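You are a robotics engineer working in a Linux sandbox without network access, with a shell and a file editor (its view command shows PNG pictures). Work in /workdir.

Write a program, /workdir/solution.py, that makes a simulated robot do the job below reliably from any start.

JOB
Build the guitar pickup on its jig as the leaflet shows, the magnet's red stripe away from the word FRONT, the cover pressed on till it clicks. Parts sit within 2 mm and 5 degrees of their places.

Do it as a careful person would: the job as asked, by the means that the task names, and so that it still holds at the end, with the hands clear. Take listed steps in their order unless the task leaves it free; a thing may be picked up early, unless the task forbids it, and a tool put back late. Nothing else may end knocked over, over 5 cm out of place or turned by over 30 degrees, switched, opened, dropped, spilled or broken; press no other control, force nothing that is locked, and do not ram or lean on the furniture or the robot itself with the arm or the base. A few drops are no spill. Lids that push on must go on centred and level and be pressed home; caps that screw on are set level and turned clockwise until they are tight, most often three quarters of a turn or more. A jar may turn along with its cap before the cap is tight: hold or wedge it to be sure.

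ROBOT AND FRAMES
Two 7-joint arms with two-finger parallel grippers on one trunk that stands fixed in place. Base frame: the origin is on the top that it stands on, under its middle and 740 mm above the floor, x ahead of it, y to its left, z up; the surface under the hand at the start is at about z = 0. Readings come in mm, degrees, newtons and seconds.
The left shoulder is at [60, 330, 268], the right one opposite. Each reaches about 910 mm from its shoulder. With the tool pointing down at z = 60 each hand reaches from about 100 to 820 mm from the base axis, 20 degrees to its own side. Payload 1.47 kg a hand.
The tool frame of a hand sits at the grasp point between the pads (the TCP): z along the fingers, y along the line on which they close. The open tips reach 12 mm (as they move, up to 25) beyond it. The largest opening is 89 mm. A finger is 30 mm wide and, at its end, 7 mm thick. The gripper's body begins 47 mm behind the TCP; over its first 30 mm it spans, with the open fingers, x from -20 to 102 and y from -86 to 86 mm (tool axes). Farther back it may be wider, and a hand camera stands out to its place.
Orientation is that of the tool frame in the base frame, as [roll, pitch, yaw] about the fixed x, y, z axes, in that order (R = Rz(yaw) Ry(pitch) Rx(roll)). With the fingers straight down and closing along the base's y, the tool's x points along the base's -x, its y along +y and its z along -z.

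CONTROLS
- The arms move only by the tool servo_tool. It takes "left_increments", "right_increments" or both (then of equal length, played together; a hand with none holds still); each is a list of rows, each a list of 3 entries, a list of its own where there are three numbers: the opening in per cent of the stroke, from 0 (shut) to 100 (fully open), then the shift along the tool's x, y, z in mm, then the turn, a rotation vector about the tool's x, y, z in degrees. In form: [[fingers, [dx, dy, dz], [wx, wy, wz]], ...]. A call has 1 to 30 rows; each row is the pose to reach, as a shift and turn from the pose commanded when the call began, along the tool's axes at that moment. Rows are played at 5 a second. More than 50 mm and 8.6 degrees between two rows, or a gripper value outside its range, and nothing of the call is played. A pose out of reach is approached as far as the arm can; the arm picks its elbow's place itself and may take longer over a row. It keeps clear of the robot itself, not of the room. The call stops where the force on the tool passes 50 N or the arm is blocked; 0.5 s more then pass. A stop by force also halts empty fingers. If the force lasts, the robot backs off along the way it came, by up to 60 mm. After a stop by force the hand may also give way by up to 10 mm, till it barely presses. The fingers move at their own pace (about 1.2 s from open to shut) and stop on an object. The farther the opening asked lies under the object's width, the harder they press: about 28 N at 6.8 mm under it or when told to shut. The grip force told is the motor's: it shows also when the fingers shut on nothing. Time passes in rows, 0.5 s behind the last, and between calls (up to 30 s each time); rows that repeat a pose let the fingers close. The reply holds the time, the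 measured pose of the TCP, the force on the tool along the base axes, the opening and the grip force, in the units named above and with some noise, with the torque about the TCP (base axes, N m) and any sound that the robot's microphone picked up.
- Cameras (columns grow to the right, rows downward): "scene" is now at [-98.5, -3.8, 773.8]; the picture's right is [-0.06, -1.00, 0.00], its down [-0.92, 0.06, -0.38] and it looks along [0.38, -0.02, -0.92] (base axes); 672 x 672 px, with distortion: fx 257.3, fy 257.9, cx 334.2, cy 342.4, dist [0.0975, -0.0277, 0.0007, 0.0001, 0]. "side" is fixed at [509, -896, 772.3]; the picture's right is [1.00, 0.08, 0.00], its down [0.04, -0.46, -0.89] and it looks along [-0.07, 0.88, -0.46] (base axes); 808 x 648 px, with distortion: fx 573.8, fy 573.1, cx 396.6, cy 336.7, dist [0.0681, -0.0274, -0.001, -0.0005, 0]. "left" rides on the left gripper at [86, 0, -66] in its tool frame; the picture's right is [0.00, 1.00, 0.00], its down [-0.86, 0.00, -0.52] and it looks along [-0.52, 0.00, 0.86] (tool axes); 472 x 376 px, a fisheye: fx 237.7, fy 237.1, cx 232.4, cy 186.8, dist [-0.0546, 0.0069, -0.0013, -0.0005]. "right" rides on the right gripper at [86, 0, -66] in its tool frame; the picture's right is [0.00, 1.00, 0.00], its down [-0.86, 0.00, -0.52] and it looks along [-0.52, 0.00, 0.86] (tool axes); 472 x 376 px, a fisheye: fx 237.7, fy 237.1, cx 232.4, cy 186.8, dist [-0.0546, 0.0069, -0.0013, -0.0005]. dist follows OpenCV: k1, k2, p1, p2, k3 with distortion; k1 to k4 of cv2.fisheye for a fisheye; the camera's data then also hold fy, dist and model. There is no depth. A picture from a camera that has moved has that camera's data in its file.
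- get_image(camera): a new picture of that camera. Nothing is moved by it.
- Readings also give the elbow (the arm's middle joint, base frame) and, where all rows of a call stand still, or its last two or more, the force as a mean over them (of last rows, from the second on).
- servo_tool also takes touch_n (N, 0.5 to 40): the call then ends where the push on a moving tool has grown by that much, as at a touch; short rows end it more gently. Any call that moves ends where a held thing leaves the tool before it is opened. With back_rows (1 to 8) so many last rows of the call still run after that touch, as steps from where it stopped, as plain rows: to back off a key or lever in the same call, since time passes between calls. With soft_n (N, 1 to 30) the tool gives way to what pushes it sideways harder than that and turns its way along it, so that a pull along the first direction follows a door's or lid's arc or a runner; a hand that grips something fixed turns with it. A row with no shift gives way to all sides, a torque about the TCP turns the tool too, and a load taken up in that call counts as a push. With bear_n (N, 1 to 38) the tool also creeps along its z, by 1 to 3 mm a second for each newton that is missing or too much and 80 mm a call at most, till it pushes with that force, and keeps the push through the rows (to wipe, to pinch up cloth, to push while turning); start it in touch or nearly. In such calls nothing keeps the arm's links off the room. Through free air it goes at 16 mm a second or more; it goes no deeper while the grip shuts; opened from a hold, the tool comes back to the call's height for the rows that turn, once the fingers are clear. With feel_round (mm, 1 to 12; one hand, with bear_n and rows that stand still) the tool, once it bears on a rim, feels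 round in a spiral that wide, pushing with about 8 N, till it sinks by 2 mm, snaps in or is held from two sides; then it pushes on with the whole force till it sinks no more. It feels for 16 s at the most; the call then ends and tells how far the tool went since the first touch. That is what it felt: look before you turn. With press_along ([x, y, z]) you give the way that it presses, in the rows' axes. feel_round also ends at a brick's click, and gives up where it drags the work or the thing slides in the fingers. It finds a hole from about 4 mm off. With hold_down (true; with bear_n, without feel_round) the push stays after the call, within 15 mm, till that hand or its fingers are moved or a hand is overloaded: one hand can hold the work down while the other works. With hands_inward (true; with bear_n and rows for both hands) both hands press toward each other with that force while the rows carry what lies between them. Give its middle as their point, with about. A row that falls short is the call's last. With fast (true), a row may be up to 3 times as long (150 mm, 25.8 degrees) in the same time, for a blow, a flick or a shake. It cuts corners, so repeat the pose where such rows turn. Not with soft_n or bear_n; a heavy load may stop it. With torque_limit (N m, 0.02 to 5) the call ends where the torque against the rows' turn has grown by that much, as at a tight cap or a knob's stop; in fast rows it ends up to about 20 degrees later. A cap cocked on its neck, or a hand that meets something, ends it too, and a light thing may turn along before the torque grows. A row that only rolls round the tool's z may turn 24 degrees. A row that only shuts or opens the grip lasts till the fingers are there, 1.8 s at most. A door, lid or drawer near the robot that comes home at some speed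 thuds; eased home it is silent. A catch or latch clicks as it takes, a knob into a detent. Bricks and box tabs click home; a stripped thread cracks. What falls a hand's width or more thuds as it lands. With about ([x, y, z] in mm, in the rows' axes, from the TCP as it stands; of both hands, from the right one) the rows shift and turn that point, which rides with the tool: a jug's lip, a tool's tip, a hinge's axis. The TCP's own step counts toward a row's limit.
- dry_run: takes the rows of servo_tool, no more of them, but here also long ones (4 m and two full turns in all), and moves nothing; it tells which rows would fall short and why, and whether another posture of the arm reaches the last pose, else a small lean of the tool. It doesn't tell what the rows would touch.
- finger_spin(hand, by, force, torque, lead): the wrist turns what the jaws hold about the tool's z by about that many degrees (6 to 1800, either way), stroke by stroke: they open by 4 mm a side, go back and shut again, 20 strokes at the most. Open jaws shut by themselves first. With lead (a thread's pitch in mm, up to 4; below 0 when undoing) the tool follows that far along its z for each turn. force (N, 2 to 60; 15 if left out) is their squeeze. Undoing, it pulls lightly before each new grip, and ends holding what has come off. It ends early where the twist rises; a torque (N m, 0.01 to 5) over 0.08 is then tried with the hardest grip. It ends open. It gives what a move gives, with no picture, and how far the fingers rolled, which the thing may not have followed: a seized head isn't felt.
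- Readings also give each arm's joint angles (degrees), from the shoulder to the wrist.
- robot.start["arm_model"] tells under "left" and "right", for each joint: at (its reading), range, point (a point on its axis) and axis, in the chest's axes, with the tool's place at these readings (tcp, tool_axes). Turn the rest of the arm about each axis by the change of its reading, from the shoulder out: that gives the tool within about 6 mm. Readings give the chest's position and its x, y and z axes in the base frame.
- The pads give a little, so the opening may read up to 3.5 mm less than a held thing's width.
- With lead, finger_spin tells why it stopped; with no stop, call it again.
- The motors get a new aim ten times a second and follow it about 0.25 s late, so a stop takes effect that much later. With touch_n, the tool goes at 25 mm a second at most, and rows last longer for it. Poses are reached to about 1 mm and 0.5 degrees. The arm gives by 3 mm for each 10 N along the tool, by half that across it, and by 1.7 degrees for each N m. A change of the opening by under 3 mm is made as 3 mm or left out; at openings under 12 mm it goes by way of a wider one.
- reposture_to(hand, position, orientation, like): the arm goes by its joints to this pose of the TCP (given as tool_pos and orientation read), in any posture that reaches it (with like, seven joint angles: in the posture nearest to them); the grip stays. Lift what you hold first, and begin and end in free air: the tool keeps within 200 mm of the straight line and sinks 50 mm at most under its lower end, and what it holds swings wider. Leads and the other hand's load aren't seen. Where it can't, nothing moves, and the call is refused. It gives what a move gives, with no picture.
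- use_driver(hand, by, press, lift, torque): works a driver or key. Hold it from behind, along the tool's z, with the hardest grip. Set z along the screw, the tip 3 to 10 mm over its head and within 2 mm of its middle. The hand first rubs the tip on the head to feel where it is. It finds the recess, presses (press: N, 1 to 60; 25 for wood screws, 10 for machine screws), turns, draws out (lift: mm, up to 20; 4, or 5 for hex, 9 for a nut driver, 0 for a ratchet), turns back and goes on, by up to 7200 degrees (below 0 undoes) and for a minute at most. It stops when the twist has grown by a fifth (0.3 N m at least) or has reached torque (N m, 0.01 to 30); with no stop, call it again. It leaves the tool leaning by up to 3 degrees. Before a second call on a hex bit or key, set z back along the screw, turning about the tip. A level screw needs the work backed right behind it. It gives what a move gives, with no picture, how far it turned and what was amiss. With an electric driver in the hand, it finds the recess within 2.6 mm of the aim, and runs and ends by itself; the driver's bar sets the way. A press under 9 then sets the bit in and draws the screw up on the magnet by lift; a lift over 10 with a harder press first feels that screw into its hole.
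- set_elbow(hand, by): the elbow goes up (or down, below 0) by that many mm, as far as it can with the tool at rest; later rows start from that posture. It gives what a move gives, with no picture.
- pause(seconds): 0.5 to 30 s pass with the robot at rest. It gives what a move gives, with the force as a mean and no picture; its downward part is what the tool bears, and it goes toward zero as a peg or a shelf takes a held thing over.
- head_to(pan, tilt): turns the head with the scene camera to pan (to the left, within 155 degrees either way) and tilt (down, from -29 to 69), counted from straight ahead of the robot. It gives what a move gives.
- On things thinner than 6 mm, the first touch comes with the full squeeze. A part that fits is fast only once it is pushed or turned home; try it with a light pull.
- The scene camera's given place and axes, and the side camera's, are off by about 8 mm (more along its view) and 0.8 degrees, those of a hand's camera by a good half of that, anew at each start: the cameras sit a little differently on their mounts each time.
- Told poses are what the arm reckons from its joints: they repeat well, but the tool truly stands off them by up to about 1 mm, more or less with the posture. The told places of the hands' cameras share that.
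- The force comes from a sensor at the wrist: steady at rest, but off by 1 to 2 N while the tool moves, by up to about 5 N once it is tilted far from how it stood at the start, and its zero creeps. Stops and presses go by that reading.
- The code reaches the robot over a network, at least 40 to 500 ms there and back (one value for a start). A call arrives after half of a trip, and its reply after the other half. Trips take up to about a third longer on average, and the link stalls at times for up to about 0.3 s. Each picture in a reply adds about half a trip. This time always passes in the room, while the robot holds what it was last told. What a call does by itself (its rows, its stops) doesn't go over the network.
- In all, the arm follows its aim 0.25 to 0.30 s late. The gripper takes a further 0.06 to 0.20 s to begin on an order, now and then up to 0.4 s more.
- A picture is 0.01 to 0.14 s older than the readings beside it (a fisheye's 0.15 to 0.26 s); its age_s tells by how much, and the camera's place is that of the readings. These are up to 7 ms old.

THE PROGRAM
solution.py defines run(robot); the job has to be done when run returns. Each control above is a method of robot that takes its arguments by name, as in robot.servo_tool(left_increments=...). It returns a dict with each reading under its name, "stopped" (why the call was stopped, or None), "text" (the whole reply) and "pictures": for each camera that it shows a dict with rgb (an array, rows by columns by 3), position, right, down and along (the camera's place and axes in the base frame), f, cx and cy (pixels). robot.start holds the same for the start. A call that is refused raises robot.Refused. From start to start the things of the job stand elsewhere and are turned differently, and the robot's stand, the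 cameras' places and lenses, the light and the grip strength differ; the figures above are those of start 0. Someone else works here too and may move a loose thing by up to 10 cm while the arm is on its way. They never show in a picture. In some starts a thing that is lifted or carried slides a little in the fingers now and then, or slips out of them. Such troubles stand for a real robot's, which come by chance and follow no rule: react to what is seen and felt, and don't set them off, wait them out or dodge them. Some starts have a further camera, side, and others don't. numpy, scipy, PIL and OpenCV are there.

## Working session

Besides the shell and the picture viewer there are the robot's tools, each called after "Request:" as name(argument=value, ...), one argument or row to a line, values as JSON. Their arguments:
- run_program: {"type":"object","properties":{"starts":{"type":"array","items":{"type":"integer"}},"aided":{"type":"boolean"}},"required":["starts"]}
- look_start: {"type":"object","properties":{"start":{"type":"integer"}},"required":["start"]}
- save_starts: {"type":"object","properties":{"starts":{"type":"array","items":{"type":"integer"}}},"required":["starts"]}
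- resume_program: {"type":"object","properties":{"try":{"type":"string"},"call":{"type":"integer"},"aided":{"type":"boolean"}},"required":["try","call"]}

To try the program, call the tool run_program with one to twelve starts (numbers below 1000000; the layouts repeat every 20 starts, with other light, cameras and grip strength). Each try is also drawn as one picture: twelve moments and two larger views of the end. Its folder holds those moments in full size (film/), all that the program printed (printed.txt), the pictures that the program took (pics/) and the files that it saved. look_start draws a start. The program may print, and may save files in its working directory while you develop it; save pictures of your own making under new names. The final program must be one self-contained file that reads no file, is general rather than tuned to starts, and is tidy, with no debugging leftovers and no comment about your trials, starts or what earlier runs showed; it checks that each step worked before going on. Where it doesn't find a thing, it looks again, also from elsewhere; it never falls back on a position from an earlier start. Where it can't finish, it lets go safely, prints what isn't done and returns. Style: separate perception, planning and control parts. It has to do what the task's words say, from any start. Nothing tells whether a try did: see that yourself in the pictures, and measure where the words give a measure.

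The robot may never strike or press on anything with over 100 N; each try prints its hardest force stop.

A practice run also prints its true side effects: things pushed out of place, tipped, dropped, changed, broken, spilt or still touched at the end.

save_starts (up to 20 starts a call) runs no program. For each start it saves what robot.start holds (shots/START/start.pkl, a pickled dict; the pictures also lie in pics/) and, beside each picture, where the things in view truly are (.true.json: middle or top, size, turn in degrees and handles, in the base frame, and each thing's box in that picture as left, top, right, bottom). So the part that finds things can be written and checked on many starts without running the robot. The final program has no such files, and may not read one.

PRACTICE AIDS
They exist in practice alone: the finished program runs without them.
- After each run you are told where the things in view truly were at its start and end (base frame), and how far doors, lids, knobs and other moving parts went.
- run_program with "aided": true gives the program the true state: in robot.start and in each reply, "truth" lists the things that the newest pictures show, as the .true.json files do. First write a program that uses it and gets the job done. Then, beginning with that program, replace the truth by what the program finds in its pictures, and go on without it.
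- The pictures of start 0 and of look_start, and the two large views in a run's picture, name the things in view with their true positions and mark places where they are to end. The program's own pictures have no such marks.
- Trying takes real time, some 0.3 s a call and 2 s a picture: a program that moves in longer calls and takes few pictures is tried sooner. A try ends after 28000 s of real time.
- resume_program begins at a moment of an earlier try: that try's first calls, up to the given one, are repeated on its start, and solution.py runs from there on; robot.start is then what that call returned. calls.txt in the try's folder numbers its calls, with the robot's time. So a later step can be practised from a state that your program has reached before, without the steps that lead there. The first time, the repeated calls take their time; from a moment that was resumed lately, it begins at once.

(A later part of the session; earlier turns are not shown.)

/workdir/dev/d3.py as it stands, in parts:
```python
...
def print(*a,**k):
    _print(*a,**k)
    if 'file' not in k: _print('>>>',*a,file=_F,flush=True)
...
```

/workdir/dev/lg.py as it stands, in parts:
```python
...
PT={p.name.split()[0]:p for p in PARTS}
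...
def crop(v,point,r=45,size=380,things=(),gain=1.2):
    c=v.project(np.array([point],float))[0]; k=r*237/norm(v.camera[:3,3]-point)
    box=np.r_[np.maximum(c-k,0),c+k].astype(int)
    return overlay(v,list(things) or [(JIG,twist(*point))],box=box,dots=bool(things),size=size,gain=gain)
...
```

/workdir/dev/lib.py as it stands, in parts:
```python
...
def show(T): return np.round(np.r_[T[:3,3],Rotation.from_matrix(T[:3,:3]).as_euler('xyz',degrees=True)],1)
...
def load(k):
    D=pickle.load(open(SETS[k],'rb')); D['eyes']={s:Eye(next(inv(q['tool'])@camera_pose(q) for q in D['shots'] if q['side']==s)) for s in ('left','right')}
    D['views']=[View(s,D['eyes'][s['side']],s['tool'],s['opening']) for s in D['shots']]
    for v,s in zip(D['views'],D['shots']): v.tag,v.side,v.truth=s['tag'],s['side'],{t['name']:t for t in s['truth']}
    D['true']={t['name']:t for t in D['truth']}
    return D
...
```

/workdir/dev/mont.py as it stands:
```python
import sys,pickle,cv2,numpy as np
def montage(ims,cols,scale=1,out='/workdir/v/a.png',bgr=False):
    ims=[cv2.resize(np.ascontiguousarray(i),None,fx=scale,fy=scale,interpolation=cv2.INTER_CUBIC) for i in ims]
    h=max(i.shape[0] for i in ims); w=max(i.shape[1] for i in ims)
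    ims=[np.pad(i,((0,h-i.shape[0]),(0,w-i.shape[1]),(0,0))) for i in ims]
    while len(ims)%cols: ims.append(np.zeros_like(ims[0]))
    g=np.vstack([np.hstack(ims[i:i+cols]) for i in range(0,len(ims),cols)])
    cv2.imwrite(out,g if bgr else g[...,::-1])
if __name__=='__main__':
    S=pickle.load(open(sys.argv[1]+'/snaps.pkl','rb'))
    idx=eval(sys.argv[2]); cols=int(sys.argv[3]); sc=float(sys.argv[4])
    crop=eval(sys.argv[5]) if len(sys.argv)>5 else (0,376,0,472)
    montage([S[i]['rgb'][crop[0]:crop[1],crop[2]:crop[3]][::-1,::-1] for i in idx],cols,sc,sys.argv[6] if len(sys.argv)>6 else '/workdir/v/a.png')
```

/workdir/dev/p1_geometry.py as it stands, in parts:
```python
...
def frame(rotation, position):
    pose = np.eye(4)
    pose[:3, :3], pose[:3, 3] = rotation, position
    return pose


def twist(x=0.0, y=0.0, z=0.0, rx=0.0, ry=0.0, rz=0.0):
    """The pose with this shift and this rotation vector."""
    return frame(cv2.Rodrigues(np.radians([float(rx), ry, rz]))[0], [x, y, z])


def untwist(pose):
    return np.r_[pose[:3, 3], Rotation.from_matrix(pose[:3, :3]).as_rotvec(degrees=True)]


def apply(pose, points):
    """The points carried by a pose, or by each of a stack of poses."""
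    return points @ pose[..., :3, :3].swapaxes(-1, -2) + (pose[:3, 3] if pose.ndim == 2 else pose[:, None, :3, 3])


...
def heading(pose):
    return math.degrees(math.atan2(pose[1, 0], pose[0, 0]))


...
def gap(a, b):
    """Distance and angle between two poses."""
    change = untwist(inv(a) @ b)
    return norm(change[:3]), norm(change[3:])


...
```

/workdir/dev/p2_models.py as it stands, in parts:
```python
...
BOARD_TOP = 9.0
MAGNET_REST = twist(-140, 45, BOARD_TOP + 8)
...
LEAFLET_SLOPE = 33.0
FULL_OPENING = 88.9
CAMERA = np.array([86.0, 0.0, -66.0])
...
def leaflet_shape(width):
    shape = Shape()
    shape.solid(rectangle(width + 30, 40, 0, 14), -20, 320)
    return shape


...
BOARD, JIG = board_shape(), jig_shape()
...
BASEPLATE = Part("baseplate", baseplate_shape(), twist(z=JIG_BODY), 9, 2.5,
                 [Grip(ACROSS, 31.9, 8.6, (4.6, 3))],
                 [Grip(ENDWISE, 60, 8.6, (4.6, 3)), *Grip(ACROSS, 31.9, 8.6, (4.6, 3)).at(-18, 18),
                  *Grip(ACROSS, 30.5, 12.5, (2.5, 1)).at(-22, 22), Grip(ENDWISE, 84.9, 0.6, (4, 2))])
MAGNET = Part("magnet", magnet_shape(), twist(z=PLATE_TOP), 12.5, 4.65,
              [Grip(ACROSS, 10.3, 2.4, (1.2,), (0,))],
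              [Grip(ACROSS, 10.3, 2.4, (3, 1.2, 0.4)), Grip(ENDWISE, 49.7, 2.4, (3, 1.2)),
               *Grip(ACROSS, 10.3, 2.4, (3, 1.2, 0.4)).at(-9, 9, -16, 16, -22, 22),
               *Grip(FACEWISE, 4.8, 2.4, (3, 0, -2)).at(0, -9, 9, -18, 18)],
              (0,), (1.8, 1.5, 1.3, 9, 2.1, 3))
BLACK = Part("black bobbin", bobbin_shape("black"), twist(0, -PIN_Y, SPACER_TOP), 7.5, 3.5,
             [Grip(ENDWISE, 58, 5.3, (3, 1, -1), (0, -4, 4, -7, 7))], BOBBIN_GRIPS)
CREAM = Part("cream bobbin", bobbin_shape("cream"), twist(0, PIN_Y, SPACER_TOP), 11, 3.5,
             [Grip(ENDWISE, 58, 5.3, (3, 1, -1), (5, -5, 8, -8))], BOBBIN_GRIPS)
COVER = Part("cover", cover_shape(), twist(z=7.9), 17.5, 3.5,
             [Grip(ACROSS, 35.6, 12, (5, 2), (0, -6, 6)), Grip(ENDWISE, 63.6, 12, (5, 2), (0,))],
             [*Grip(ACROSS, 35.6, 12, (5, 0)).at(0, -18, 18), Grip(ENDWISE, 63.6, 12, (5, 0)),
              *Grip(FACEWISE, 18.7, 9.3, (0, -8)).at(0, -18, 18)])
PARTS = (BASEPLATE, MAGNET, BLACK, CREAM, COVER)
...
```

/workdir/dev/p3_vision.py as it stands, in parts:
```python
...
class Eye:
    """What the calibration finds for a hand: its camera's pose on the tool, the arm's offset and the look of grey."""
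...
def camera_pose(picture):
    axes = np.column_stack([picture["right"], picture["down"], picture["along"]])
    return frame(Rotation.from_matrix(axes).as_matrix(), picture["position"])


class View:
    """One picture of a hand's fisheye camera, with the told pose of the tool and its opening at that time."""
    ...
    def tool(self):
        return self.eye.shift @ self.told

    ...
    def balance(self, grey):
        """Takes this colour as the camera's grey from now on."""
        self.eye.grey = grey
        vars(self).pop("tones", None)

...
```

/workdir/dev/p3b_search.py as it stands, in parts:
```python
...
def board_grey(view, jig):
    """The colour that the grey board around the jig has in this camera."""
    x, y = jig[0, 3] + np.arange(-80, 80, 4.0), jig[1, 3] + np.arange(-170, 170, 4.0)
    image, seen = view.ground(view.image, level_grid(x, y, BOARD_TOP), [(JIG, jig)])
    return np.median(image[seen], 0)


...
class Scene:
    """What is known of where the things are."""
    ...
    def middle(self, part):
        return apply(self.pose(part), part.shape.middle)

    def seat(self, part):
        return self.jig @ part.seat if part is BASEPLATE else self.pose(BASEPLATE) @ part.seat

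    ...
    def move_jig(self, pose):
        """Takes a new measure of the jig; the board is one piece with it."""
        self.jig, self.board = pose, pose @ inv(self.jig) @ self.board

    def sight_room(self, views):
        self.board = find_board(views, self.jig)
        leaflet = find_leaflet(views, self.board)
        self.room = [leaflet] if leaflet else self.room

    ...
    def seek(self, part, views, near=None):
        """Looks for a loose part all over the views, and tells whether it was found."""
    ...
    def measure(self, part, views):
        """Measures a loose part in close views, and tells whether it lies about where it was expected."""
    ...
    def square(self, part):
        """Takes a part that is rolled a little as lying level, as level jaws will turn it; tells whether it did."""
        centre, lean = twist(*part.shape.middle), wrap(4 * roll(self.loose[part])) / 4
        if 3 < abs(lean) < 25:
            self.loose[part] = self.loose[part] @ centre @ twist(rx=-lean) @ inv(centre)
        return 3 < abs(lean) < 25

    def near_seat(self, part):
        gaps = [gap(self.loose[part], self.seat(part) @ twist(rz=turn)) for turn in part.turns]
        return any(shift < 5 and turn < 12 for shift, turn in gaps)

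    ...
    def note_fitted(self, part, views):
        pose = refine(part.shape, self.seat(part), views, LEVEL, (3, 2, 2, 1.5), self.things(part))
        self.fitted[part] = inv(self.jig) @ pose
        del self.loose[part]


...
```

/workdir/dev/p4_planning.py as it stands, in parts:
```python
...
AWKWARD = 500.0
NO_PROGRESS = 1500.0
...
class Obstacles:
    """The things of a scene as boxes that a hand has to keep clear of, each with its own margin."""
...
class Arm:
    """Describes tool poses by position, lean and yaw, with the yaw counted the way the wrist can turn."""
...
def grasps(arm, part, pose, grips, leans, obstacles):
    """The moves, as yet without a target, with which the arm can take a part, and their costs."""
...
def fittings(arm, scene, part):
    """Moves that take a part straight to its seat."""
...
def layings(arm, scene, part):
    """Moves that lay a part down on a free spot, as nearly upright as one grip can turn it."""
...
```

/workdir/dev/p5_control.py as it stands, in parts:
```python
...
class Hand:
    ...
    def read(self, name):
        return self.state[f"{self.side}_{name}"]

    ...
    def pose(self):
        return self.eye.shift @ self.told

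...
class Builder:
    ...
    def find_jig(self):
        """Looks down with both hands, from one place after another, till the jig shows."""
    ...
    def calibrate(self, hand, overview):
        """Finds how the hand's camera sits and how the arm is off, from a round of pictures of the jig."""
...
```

View /tmp/m109.png

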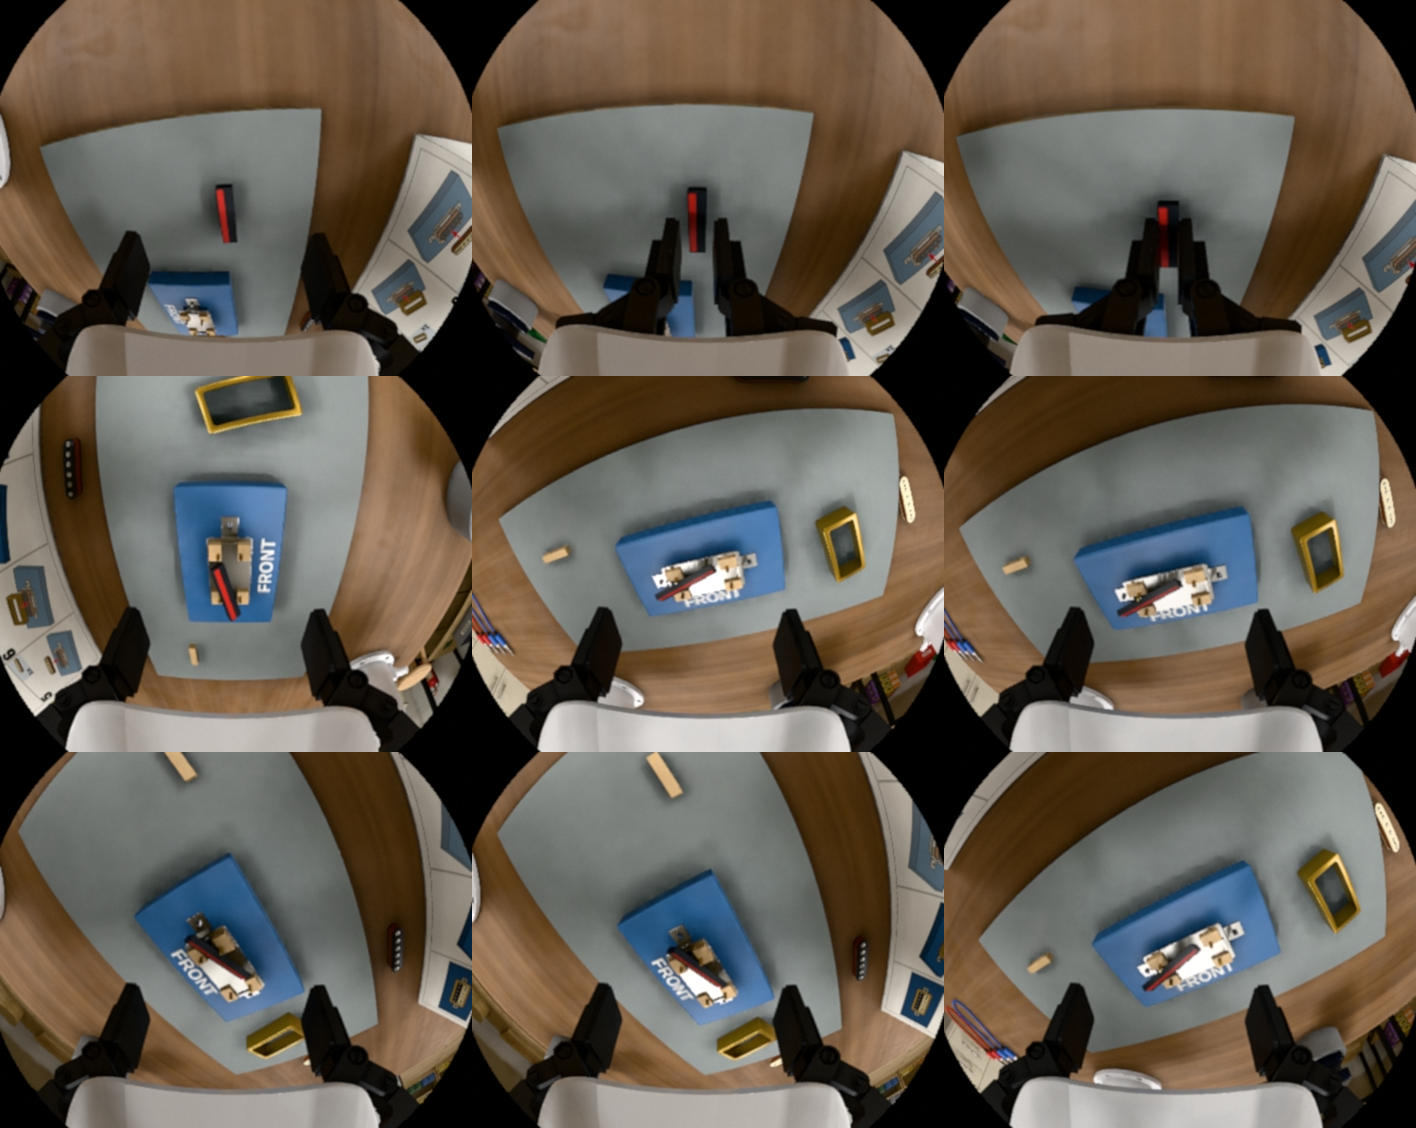

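```bash
cd /workdir/dev; cat lib.py; cat ../runs/037_start109/pics/158_left.json; ls ../runs/037_start109/pics | grep png | tr '\n' ' '; ls | tr '\n' ' '
```

```text
import sys,pickle,os,glob,time
for _f in os.environ.get('PARTS','p1_geometry p2_models p3_vision p3b_search p4_planning').split():
    exec(compile(open(f'/workdir/dev/{_f}.py').read(),f'/workdir/dev/{_f}.py','exec'))
sys.path.insert(0,'/workdir/dev')
from mont import montage
np.set_printoptions(suppress=True,precision=2,linewidth=200)
def show(T): return np.round(np.r_[T[:3,3],Rotation.from_matrix(T[:3,:3]).as_euler('xyz',degrees=True)],1)
SETS={int(p.split('start')[1].split('/')[0])%20:p for p in sorted(glob.glob('/workdir/runs/01[2-8]*/data.pkl'))}
NAMES={'baseplate':'pickup baseplate','magnet':'bar magnet','black':'black coil bobbin','cream':'cream coil bobbin','cover':'pickup cover'}
def load(k):
    D=pickle.load(open(SETS[k],'rb')); D['eyes']={s:Eye(next(inv(q['tool'])@camera_pose(q) for q in D['shots'] if q['side']==s)) for s in ('left','right')}
    D['views']=[View(s,D['eyes'][s['side']],s['tool'],s['opening']) for s in D['shots']]
    for v,s in zip(D['views'],D['shots']): v.tag,v.side,v.truth=s['tag'],s['side'],{t['name']:t for t in s['truth']}
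    D['true']={t['name']:t for t in D['truth']}
    return D
def overlay(view,things,zoom=6,pad=12,others=(),box=None,dots=True,gain=1.0,size=None):
    pts=[view.outline(s,p,[o for o in [*things,*others] if o[0] is not s or o[1] is not p])[1] for s,p in things]
    allp=np.vstack(pts+[view.project(things[0][1][None,:3,3])])
    if box is None:
        lo=np.maximum(allp.min(0)-pad,0).astype(int); hi=(allp.max(0)+pad).astype(int)
    else: lo,hi=np.array(box[:2]),np.array(box[2:])
    lo=np.minimum(lo,[460,364]); hi=np.maximum(hi,lo+4)
    im=np.clip(255*(view.image[lo[1]:hi[1],lo[0]:hi[0]]/255)**(1/gain),0,255).astype(np.uint8)
    if size: zoom=size/max(im.shape[:2])
    im=cv2.resize(im,None,fx=zoom,fy=zoom,interpolation=cv2.INTER_CUBIC)
    if dots:
      for k,p in enumerate(pts):
        for q in p:
            cv2.circle(im,tuple(np.round(((q-lo+0.5)*zoom-0.5)*16).astype(int)),14,[(0,255,0),(255,0,255),(0,255,255),(255,255,0),(255,0,0)][k%5],-1,cv2.LINE_AA,4)
    return np.ascontiguousarray(im[::-1,::-1])
def loadcal(k):
    D=load(k); cal=pickle.load(open('/workdir/dev/cal.pkl','rb'))[k]
    J=cal['right'][0]; J=twist(*J[:2,3],BOARD_TOP,rz=heading(J))
    for s in cal:
        D['eyes'][s].mount=cal[s][1]; D['eyes'][s].shift=twist(*(J-cal[s][0])[:3,3])
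    D['jig']=J
    return D
SH=dict(baseplate=baseplate_shape(),magnet=magnet_shape(),black=bobbin_shape('black'),cream=bobbin_shape('cream'),cover=cover_shape())
def loadfull(k):
    D=loadcal(k); J=D['jig']
    for v in D['views'][:2]: v.eye.grey=board_grey(v,J)
    D['wide']=[v for v in D['views'] if v.tag=='over' or v.tool[2,3]>150]
    D['board']=find_board(D['wide'],J); D['sup']=[(BOARD,D['board']),(JIG,J)]
    return D
{"position": [388.7, 69.4, 176.6], "right": [-0.2593, -0.9658, 0.0007], "down": [-0.8262, 0.2222, 0.5178], "along": [-0.5002, 0.1336, -0.8555], "f": 237.7, "cx": 232.4, "cy": 186.8, "fy": 237.1, "dist": [-0.0546, 0.0069, -0.0013, -0.0005], "model": "fisheye", "age_s": 0.189}000_left.png 000_right.png 000_scene.png 000_side.png 007_right.png 008_left.png 022_right.png 025_right.png 029_right.png 033_right.png 036_right.png 040_right.png 056_left.png 059_left.png 063_left.png 066_left.png 070_left.png 073_left.png 077_left.png 081_left.png 087_left.png 094_left.png 100_left.png 120_left.png 123_left.png 126_left.png 130_left.png 135_left.png 142_left.png 154_left.png 158_left.png 161_left.png 164_left.png 168_left.png 171_left.png 174_left.png 178_left.png 181_left.png 184_left.png 188_left.png 191_left.png 194_left.png 197_left.png 201_left.png 204_left.png 207_left.png 210_left.png 214_left.png 217_left.png 220_left.png 223_left.png 227_left.png 230_left.png 233_left.png 236_left.png 240_left.png 243_left.png 246_left.png 249_left.png 253_left.png 256_left.png 259_left.png 262_left.png 266_left.png 269_left.png 272_left.png 275_left.png 278_left.png 282_left.png 285_left.png 288_left.png 291_left.png 294_left.png 298_left.png 301_left.png 304_left.png 307_left.png 310_left.png 313_left.png 317_left.png 320_left.png ba.py build.sh c20.pkl cal.pkl cal4.pkl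 cal4b.pkl cases18.pkl colours.pkl d1.py d2.py d3.py d4.py d5.py e1.py e2.py e3.py e4.py e5.py e6.py e7.py e8.py e9.py final_v1.py fk.py lg.py lib.py lib0.py m1.py m2.py m3.py m4.py mont.py old2 p1_geometry.py p2_models.py p3_vision.py p3b_search.py p4_planning.py p5_control.py poses.pkl q1.py q2.py rows13.pkl s1.py s10.py s11.py s12.py s13.py s14.py s15.py s16.py s17.py s18.py s19.py s2.py s20.py s3.py s4.py s5.py s6.py s7.py s8.py s9.py sm.py sx.py t1.py t10.py t11.py t12.py t13.py t14.py t15.py t16.py t17.py t18.py t19.py t2.py t20.py t21.py t22.py t3.py t4.py t5.py t6.py t7.py t8.py t9.py vis.py x_hand.py 
```

```bash
cd /workdir/dev; export OMP_NUM_THREADS=1 OPENBLAS_NUM_THREADS=1
cat > rb.py <<'E'
# rebuilds views + scene from the pictures of an unlogged run
exec(open('/workdir/dev/lg.py').read())
import json
from PIL import Image
def rebuild(run):
    d=glob.glob(f'/workdir/runs/{run}*')[0]+'/pics/'
    def pic(f):
        j=json.load(open(f[:-3]+'json')); j['rgb']=np.array(Image.open(f).convert('RGB')); return j
    mount=frame(Rotation.from_matrix(np.column_stack([[0,1,0],[-0.856,0,-0.517],[-0.517,0,0.856]])).as_matrix(),CAMERA)
    eyes={s:Eye(mount.copy()) for s in ('left','right')}
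    V={}
    for f in sorted(glob.glob(d+'*.png')):
        n,s=os.path.basename(f)[:-4].split('_')
        if int(n) and s in eyes:
            p=pic(f); v=View(p,eyes[s],camera_pose(p)@inv(mount),FULL_OPENING); v.side=s; v.id=int(n); V[int(n)]=v
    L=list(V.values()); over=L[:2]
    S=Scene(); S.jig=find_jig(over)
    for v in over: v.balance(board_grey(v,S.jig))
    S.sight_room(over); wide=[]
    for k,o in enumerate(over):
        vs=[o]+L[2+6*k:8+6*k]
        told=calibrate(JIG,S.jig.copy(),vs)
        if k==0: S.move_jig(twist(*told[:2,3],BOARD_TOP,rz=heading(told)))
        o.eye.shift=twist(*(S.jig-told)[:3,3]); wide+=[v for v in vs if v.tool[2,3]>150]
    S.sight_room(wide)
    for part in (MAGNET,COVER,CREAM,BASEPLATE,BLACK): S.seek(part,wide)
    return V,S
ARMS={'left':Arm([60,330]),'right':Arm([60,-330])}
E
cat > s21.py <<'E'
exec(open('/workdir/dev/rb.py').read())
V,S=rebuild('037_start109')
print(show(S.jig),{p.name:show(v) for p,v in S.loose.items()})
S.note_fitted(BASEPLATE,[V[120],V[123]]); print(show(S.pose(BASEPLATE)))
print(S.seek(MAGNET,[V[154],V[158]],S.jig[:3,3]),show(S.loose[MAGNET]))
ims=[]
for a,b in ((161,164),(168,171),(174,178),(181,184)):
    print(S.measure(MAGNET,[V[a],V[b]]),show(S.loose[MAGNET]),untwist(inv(S.seat(MAGNET))@S.loose[MAGNET]))
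    for k in (a,b): ims.append(crop(V[k],S.middle(MAGNET),things=[(MAGNET.shape,S.loose[MAGNET])]))
    for s,arm in ARMS.items():
        g=list(grasps(arm,MAGNET,S.loose[MAGNET],MAGNET.fitting_grips+MAGNET.other_grips,range(-180,180,10),Obstacles(S,MAGNET)))
        print(s,len(g),len(fittings(arm,S,MAGNET)),len(layings(arm,S,MAGNET)))
pickle.dump(dict(jig=S.jig,board=S.board,loose={p.name:v for p,v in S.loose.items()},fitted={p.name:v for p,v in S.fitted.items()}),open('c109.pkl','wb'))
montage(ims,4).save('/tmp/a.png') if hasattr(montage(ims,4),'save') else None
E
cat mont.py; timeout 550 python s21.py
```

```text
import sys,pickle,cv2,numpy as np
def montage(ims,cols,scale=1,out='/workdir/v/a.png',bgr=False):
    ims=[cv2.resize(np.ascontiguousarray(i),None,fx=scale,fy=scale,interpolation=cv2.INTER_CUBIC) for i in ims]
    h=max(i.shape[0] for i in ims); w=max(i.shape[1] for i in ims)
    ims=[np.pad(i,((0,h-i.shape[0]),(0,w-i.shape[1]),(0,0))) for i in ims]
    while len(ims)%cols: ims.append(np.zeros_like(ims[0]))
    g=np.vstack([np.hstack(ims[i:i+cols]) for i in range(0,len(ims),cols)])
    cv2.imwrite(out,g if bgr else g[...,::-1])
if __name__=='__main__':
    S=pickle.load(open(sys.argv[1]+'/snaps.pkl','rb'))
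    idx=eval(sys.argv[2]); cols=int(sys.argv[3]); sc=float(sys.argv[4])
    crop=eval(sys.argv[5]) if len(sys.argv)>5 else (0,376,0,472)
    montage([S[i]['rgb'][crop[0]:crop[1],crop[2]:crop[3]][::-1,::-1] for i in idx],cols,sc,sys.argv[6] if len(sys.argv)>6 else '/workdir/v/a.png')
[294.9  91.3   9.    0.    0.  -90. ] {'magnet': array([339.5, 231.7,  16.9,  10.6,  -0. ,  90.1]), 'cover': array([283.4, -36.6,  11.9, -10.3,  -0.9,  17.4]), 'cream bobbin': array([ 311.8, -134.5,   12.6,  151.2,    0.2,   23.8]), 'baseplate': array([ 157.7,   58. ,    5.7,    5.5,    6. , -129.6]), 'black bobbin': array([437.5,   1.5,  -0.1,  -2.3,   0.3, -95.3])}
[294.6  91.7  27.   -0.    0.  -89.6]
True [298.9 106.   41.6  44.9   4.5 -73.7]
True [299.5 105.8  42.6 -43.7  -2.9 107.7] [ -14.08    4.94    6.29  -13.23   60.71 -152.94]
left 8 0 0
right 8 0 0
True [299.  106.6  41.6 -43.7  -2.9 108.2] [ -14.81    4.43    5.32  -13.42   60.43 -152.54]
left 6 0 0
right 6 0 0
True [299.  106.3  41.9 -43.3  -3.5 107.6] [ -14.51    4.48    5.58  -13.91   60.15 -153.45]
left 0 0 0
right 0 0 0
True [299.2 105.8  42.1  44.8   3.8 -72.9] [-14.06   4.62   5.8   43.85  10.14  14.36]
left 0 0 0
right 0 0 0
```

View /workdir/v/a.png

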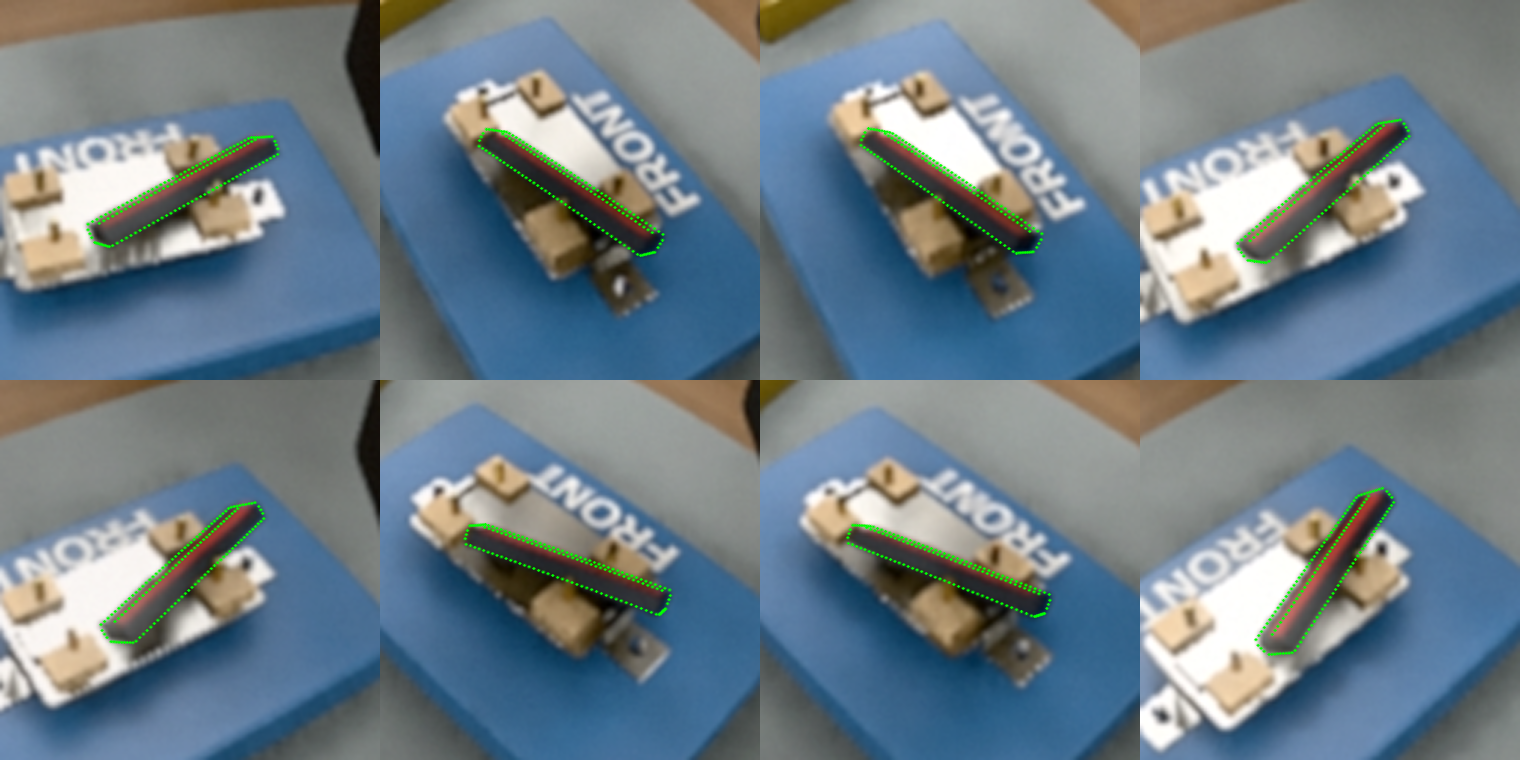

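```bash
cd /workdir/dev; export OMP_NUM_THREADS=1 OPENBLAS_NUM_THREADS=1
cat > drops.py <<'E'
# quasi-static resting poses of a part dropped over the assembly (jig frame)
exec(open('/workdir/dev/lg.py').read())
def depth(shape,pts):
    out=np.full(pts.shape[:-1],-9.0)
    for (n,o),(lo,hi) in zip(shape.solids,shape.boxes):
        near=((pts>lo)&(pts<hi)).all(-1)
        if near.any(): out[near]=np.maximum(out[near],(o-pts[near]@n.T).min(-1))
    return out.max(-1)
def stage(part):
    base=BASEPLATE.seat
    return [(JIG,twist())]+[(p.shape,base if p is BASEPLATE else base@p.seat) for p in PARTS[:PARTS.index(part)]]
def drop(part,rng):
    sup=stage(part); sh=part.shape; c=twist(*sh.middle)
    s=rng.choice([4,9,18]); seat=BASEPLATE.seat if part is BASEPLATE else BASEPLATE.seat@part.seat
    P=twist(*(seat[:2,3]+rng.normal(size=2)*s),80,rz=rng.normal()*s*2.5)@twist(rx=rng.normal()*40,ry=rng.normal()*12)
    mu=rng.uniform(0.15,0.5)
    def pen(Ps):
        T=Ps@inv(c); pts=apply(T,sh.points); d=-pts[...,2].min(1)
        for S_,Q in sup:
            d=np.maximum(d,depth(S_,apply(inv(Q),pts.reshape(-1,3)).reshape(pts.shape)))
            if S_ is not JIG: d=np.maximum(d,depth(sh,apply(inv(T)@Q,S_.points[S_.points[:,2]>4][::2] if S_ is not BASEPLATE.shape else S_.points[S_.points[:,2]>14])))
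        return d
    while pen((twist(z=-1)@P)[None])[0]<0.05: P=twist(z=-1)@P
    fails=0
    for it in range(700):
        size=rng.choice([1,0.5,0.2]); st=rng.normal(size=(40,6))*size*[.5,.5,.4,5,2,2]*(rng.random((40,6))<0.7)
        st[:,2]=-abs(st[:,2])-0.01
        st=st[-st[:,2]>mu*0.5*norm(st[:,:2],axis=1)]
        R=np.tile(np.eye(4),(len(st),1,1)); R[:,:3,:3]=Rotation.from_rotvec(st[:,3:],degrees=True).as_matrix()
        Ps=P@R; Ps[:,:3,3]+=st[:,:3]
        ok=pen(Ps)<0.1
        if ok.any(): P=Ps[ok][Ps[ok][:,2,3].argmin()]; fails=0
        else: fails+=1
        if fails>25: break
    return P@inv(c)
if __name__=='__main__':
    out={}
    for name,n in eval(sys.argv[1]):
        rng=np.random.default_rng(1); t=time.time()
        out=[drop(PT[name],rng) for _ in range(n)]
        pickle.dump(out,open(f'drops_{name}.pkl','wb')); print(name,time.time()-t)
        for P in out[:8]: print(show(P))
E
(timeout 560 python drops.py "[('magnet',200),('baseplate',50)]" > d_a.txt 2>&1 &) ; timeout 560 python drops.py "[('black',60),('cream',60),('cover',50)]"; cat d_a.txt
```

```text
black 92.03286814689636
[  5.7  -7.9  32.1  -0.   -0.  -48.1]
[-8.  -7.5 36.7 -1.  -0.   0.1]
[ 21.7  31.7  16.8  -0.1  -0.  -11.1]
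[  2.2  -8.7  30.3  16.9 -20.1  48.9]
[ -4.3 -17.7  24.4  90.   -0.    2.8]
[ 7.6  3.7 36.1  6.6 -7.8  5.8]
[  2.6   9.2  30.1 -14.4 -21.6 -54.9]
[-13.4   1.1  35.   26.5   4.9  -9.6]
cream 133.78207278251648
[  9.7  17.7  24.4 -90.    0.    0.2]
[ -3.3  18.1  24.4 -89.8  -0.1  -4.3]
[  1.7  12.5  31.7 -44.4  25.4  32.6]
[-14.8  19.1  24.4 -90.    0.   -0.7]
[ -5.8  17.9  24.4 -90.1   0.   -1.9]
[  9.6   1.3  43.1 -89.9 -10.1   2.3]
[-13.6 -11.4  43.    3.7   1.9 -27.4]
[ -7.5  12.9  34.5  -3.6  -8.1 -18.4]
cover 102.28668332099915
[  6.6   5.1  42.8  -0.2   0.  -34.8]
[  1.7  11.5  30.2 -49.4  -0.   -9.5]
[-25.5  21.8  32.9 -31.6 -20.2 -17.3]
[ 1.3  7.8 60.8 90.   0.  13.8]
[-17.7 -11.8  30.8  52.5  -0.  -21.5]
[-10.2 -20.1  30.4  50.3   0.   -9.8]
[ 11.3   0.4  38.9 -11.9  11.1 -11.8]
[-0.1  0.1 24.2  0.  -0.1  1.2]
magnet 75.30765652656555
[  7.6   5.7  33.1  19.3   1.7 -17.6]
[-36.4 -13.3  16.7  -0.   -0.  -49.8]
[  2.3 -54.   -0.2   0.    0.   18.8]
[ 3.7  0.8 33.9 90.  -3.6  0.7]
[-26.3 -23.4  16.7  -0.1   0.    3.3]
[-6.7 -0.1 27.1 -0.2 -0.  -1.5]
[ -6.7  -2.5  32.    0.7  -0.1 -15.7]
[-34.5   7.6  28.   19.7 -23.3 -26.9]
baseplate 10.199655532836914
[  6.2   4.4  17.   -2.1  -0.  -29.6]
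[ -4.5  10.9  20.5 -38.5  -0.   -1.7]
[  1.3  -0.9  17.3   0.    0.1 -34.3]
[ 7.2  7.6 21.8 -0.   6.8  6.9]
[-4.3  5.  16.9 -1.3  0.  15.7]
[ 0.4  1.2 16.8 -0.1 -0.  -2.9]
[ 0.5  3.4 16.9 -1.3  0.  13.3]
[ -5.1  16.7  21.8  -0.   -6.8 -21.2]
```

```bash
cd /workdir/dev; export OMP_NUM_THREADS=1 OPENBLAS_NUM_THREADS=1
cat > cov.py <<'E'
exec(open('/workdir/dev/rb.py').read())
import collections
def scene(part,P,k):
    S=Scene(); x,y=[(295,90),(245,40),(295,-10),(295,40)][k%4]
    S.jig=twist(x,y,9,rz=-90); S.board=twist(x,y,0,rz=-90)
    S.room=[(leaflet_shape(400),twist(x+210,y,0,rz=-90)@twist(rx=-LEAFLET_SLOPE))]
    rest={MAGNET:S.board@MAGNET_REST,BLACK:twist(x+140,y-60,0,rz=70),CREAM:twist(x-80,y-120,9,rz=20),COVER:twist(x,y-140,9,rz=90)}
    for p in PARTS:
        if PARTS.index(p)<PARTS.index(part): S.fitted[p]=BASEPLATE.seat if p is BASEPLATE else BASEPLATE.seat@p.seat
        else: S.loose[p]=S.jig@P if p is part else rest[p]
    return S
def best(S,part):
    c=min([o.cost for a in ARMS.values() for o in fittings(a,S,part)]+[np.inf])
    if c<np.inf: return 'fit',c
    for tag in ('lay','square'):
        cs=[]
        for a in ARMS.values():
            cs+=[o.cost for o in layings(a,S,part)]
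            if cs and min(cs)%NO_PROGRESS<AWKWARD: break
        if cs: return tag+('' if min(c%NO_PROGRESS for c in cs)<AWKWARD else '-awk'),min(cs)
        if not (hasattr(S,'square') and S.square(part)): break
    return 'none',np.inf
if __name__=='__main__':
  for name in sys.argv[1].split(','):
    part=PT[name]; D=pickle.load(open(f'drops_{name}.pkl','rb')); R=[]; t=time.time()
    for k,P in enumerate(D):
        S=scene(part,P,k)
        r=('seat',0) if S.near_seat(part) and min(gap(S.loose[part],S.seat(part)@twist(rz=u))[0] for u in part.turns)<2 else best(S,part)
        R.append(r)
        if r[0] in('none',): print(' ',name,k,show(P),r,flush=True)
    print(name,collections.Counter(r[0] for r in R),round(time.time()-t),flush=True); pickle.dump(R,open(f'cov_{name}.pkl','wb'))
E
(timeout 570 python cov.py magnet > c_a.txt 2>&1 &) ; timeout 570 python cov.py baseplate,black,cream,cover; sleep 5; cat c_a.txt
```

```text
baseplate Counter({'lay': 46, 'fit': 2, 'seat': 1, 'lay-awk': 1}) 77
black Counter({'lay': 33, 'fit': 27}) 63
cream Counter({'lay': 37, 'fit': 23}) 70
cover Counter({'fit': 34, 'lay': 12, 'seat': 3, 'lay-awk': 1}) 22
  magnet 13 [ 6.3  2.4 31.4 30.2 -3.7  0.7] ('none', inf)
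  magnet 62 [  0.7  -4.   33.8  45.4  -7.  -20.1] ('none', inf)
```

```bash
cd /workdir/dev; sleep 200; cat c_a.txt; pgrep -f cov.py; grep -n "square" p*.py
```

```text
  magnet 13 [ 6.3  2.4 31.4 30.2 -3.7  0.7] ('none', inf)
  magnet 62 [  0.7  -4.   33.8  45.4  -7.  -20.1] ('none', inf)
  magnet 97 [ 5.  -4.5 32.8 49.4 -6.6 30.9] ('none', inf)
  magnet 107 [  0.6  -2.7  30.  -33.5   0.   -0.1] ('none', inf)
  magnet 116 [ -2.3 -19.8  22.   90.2  -0.1   8. ] ('none', inf)
  magnet 147 [  1.2   4.   33.9 -47.5  -7.   19.8] ('none', inf)
8223
8225
p3_vision.py:140:    """Robust least squares for parameters that are expected within spread of zero."""
p3b_search.py:367:    def square(self, part):
p5_control.py:394:        if not found and self.scene.square(part):
```

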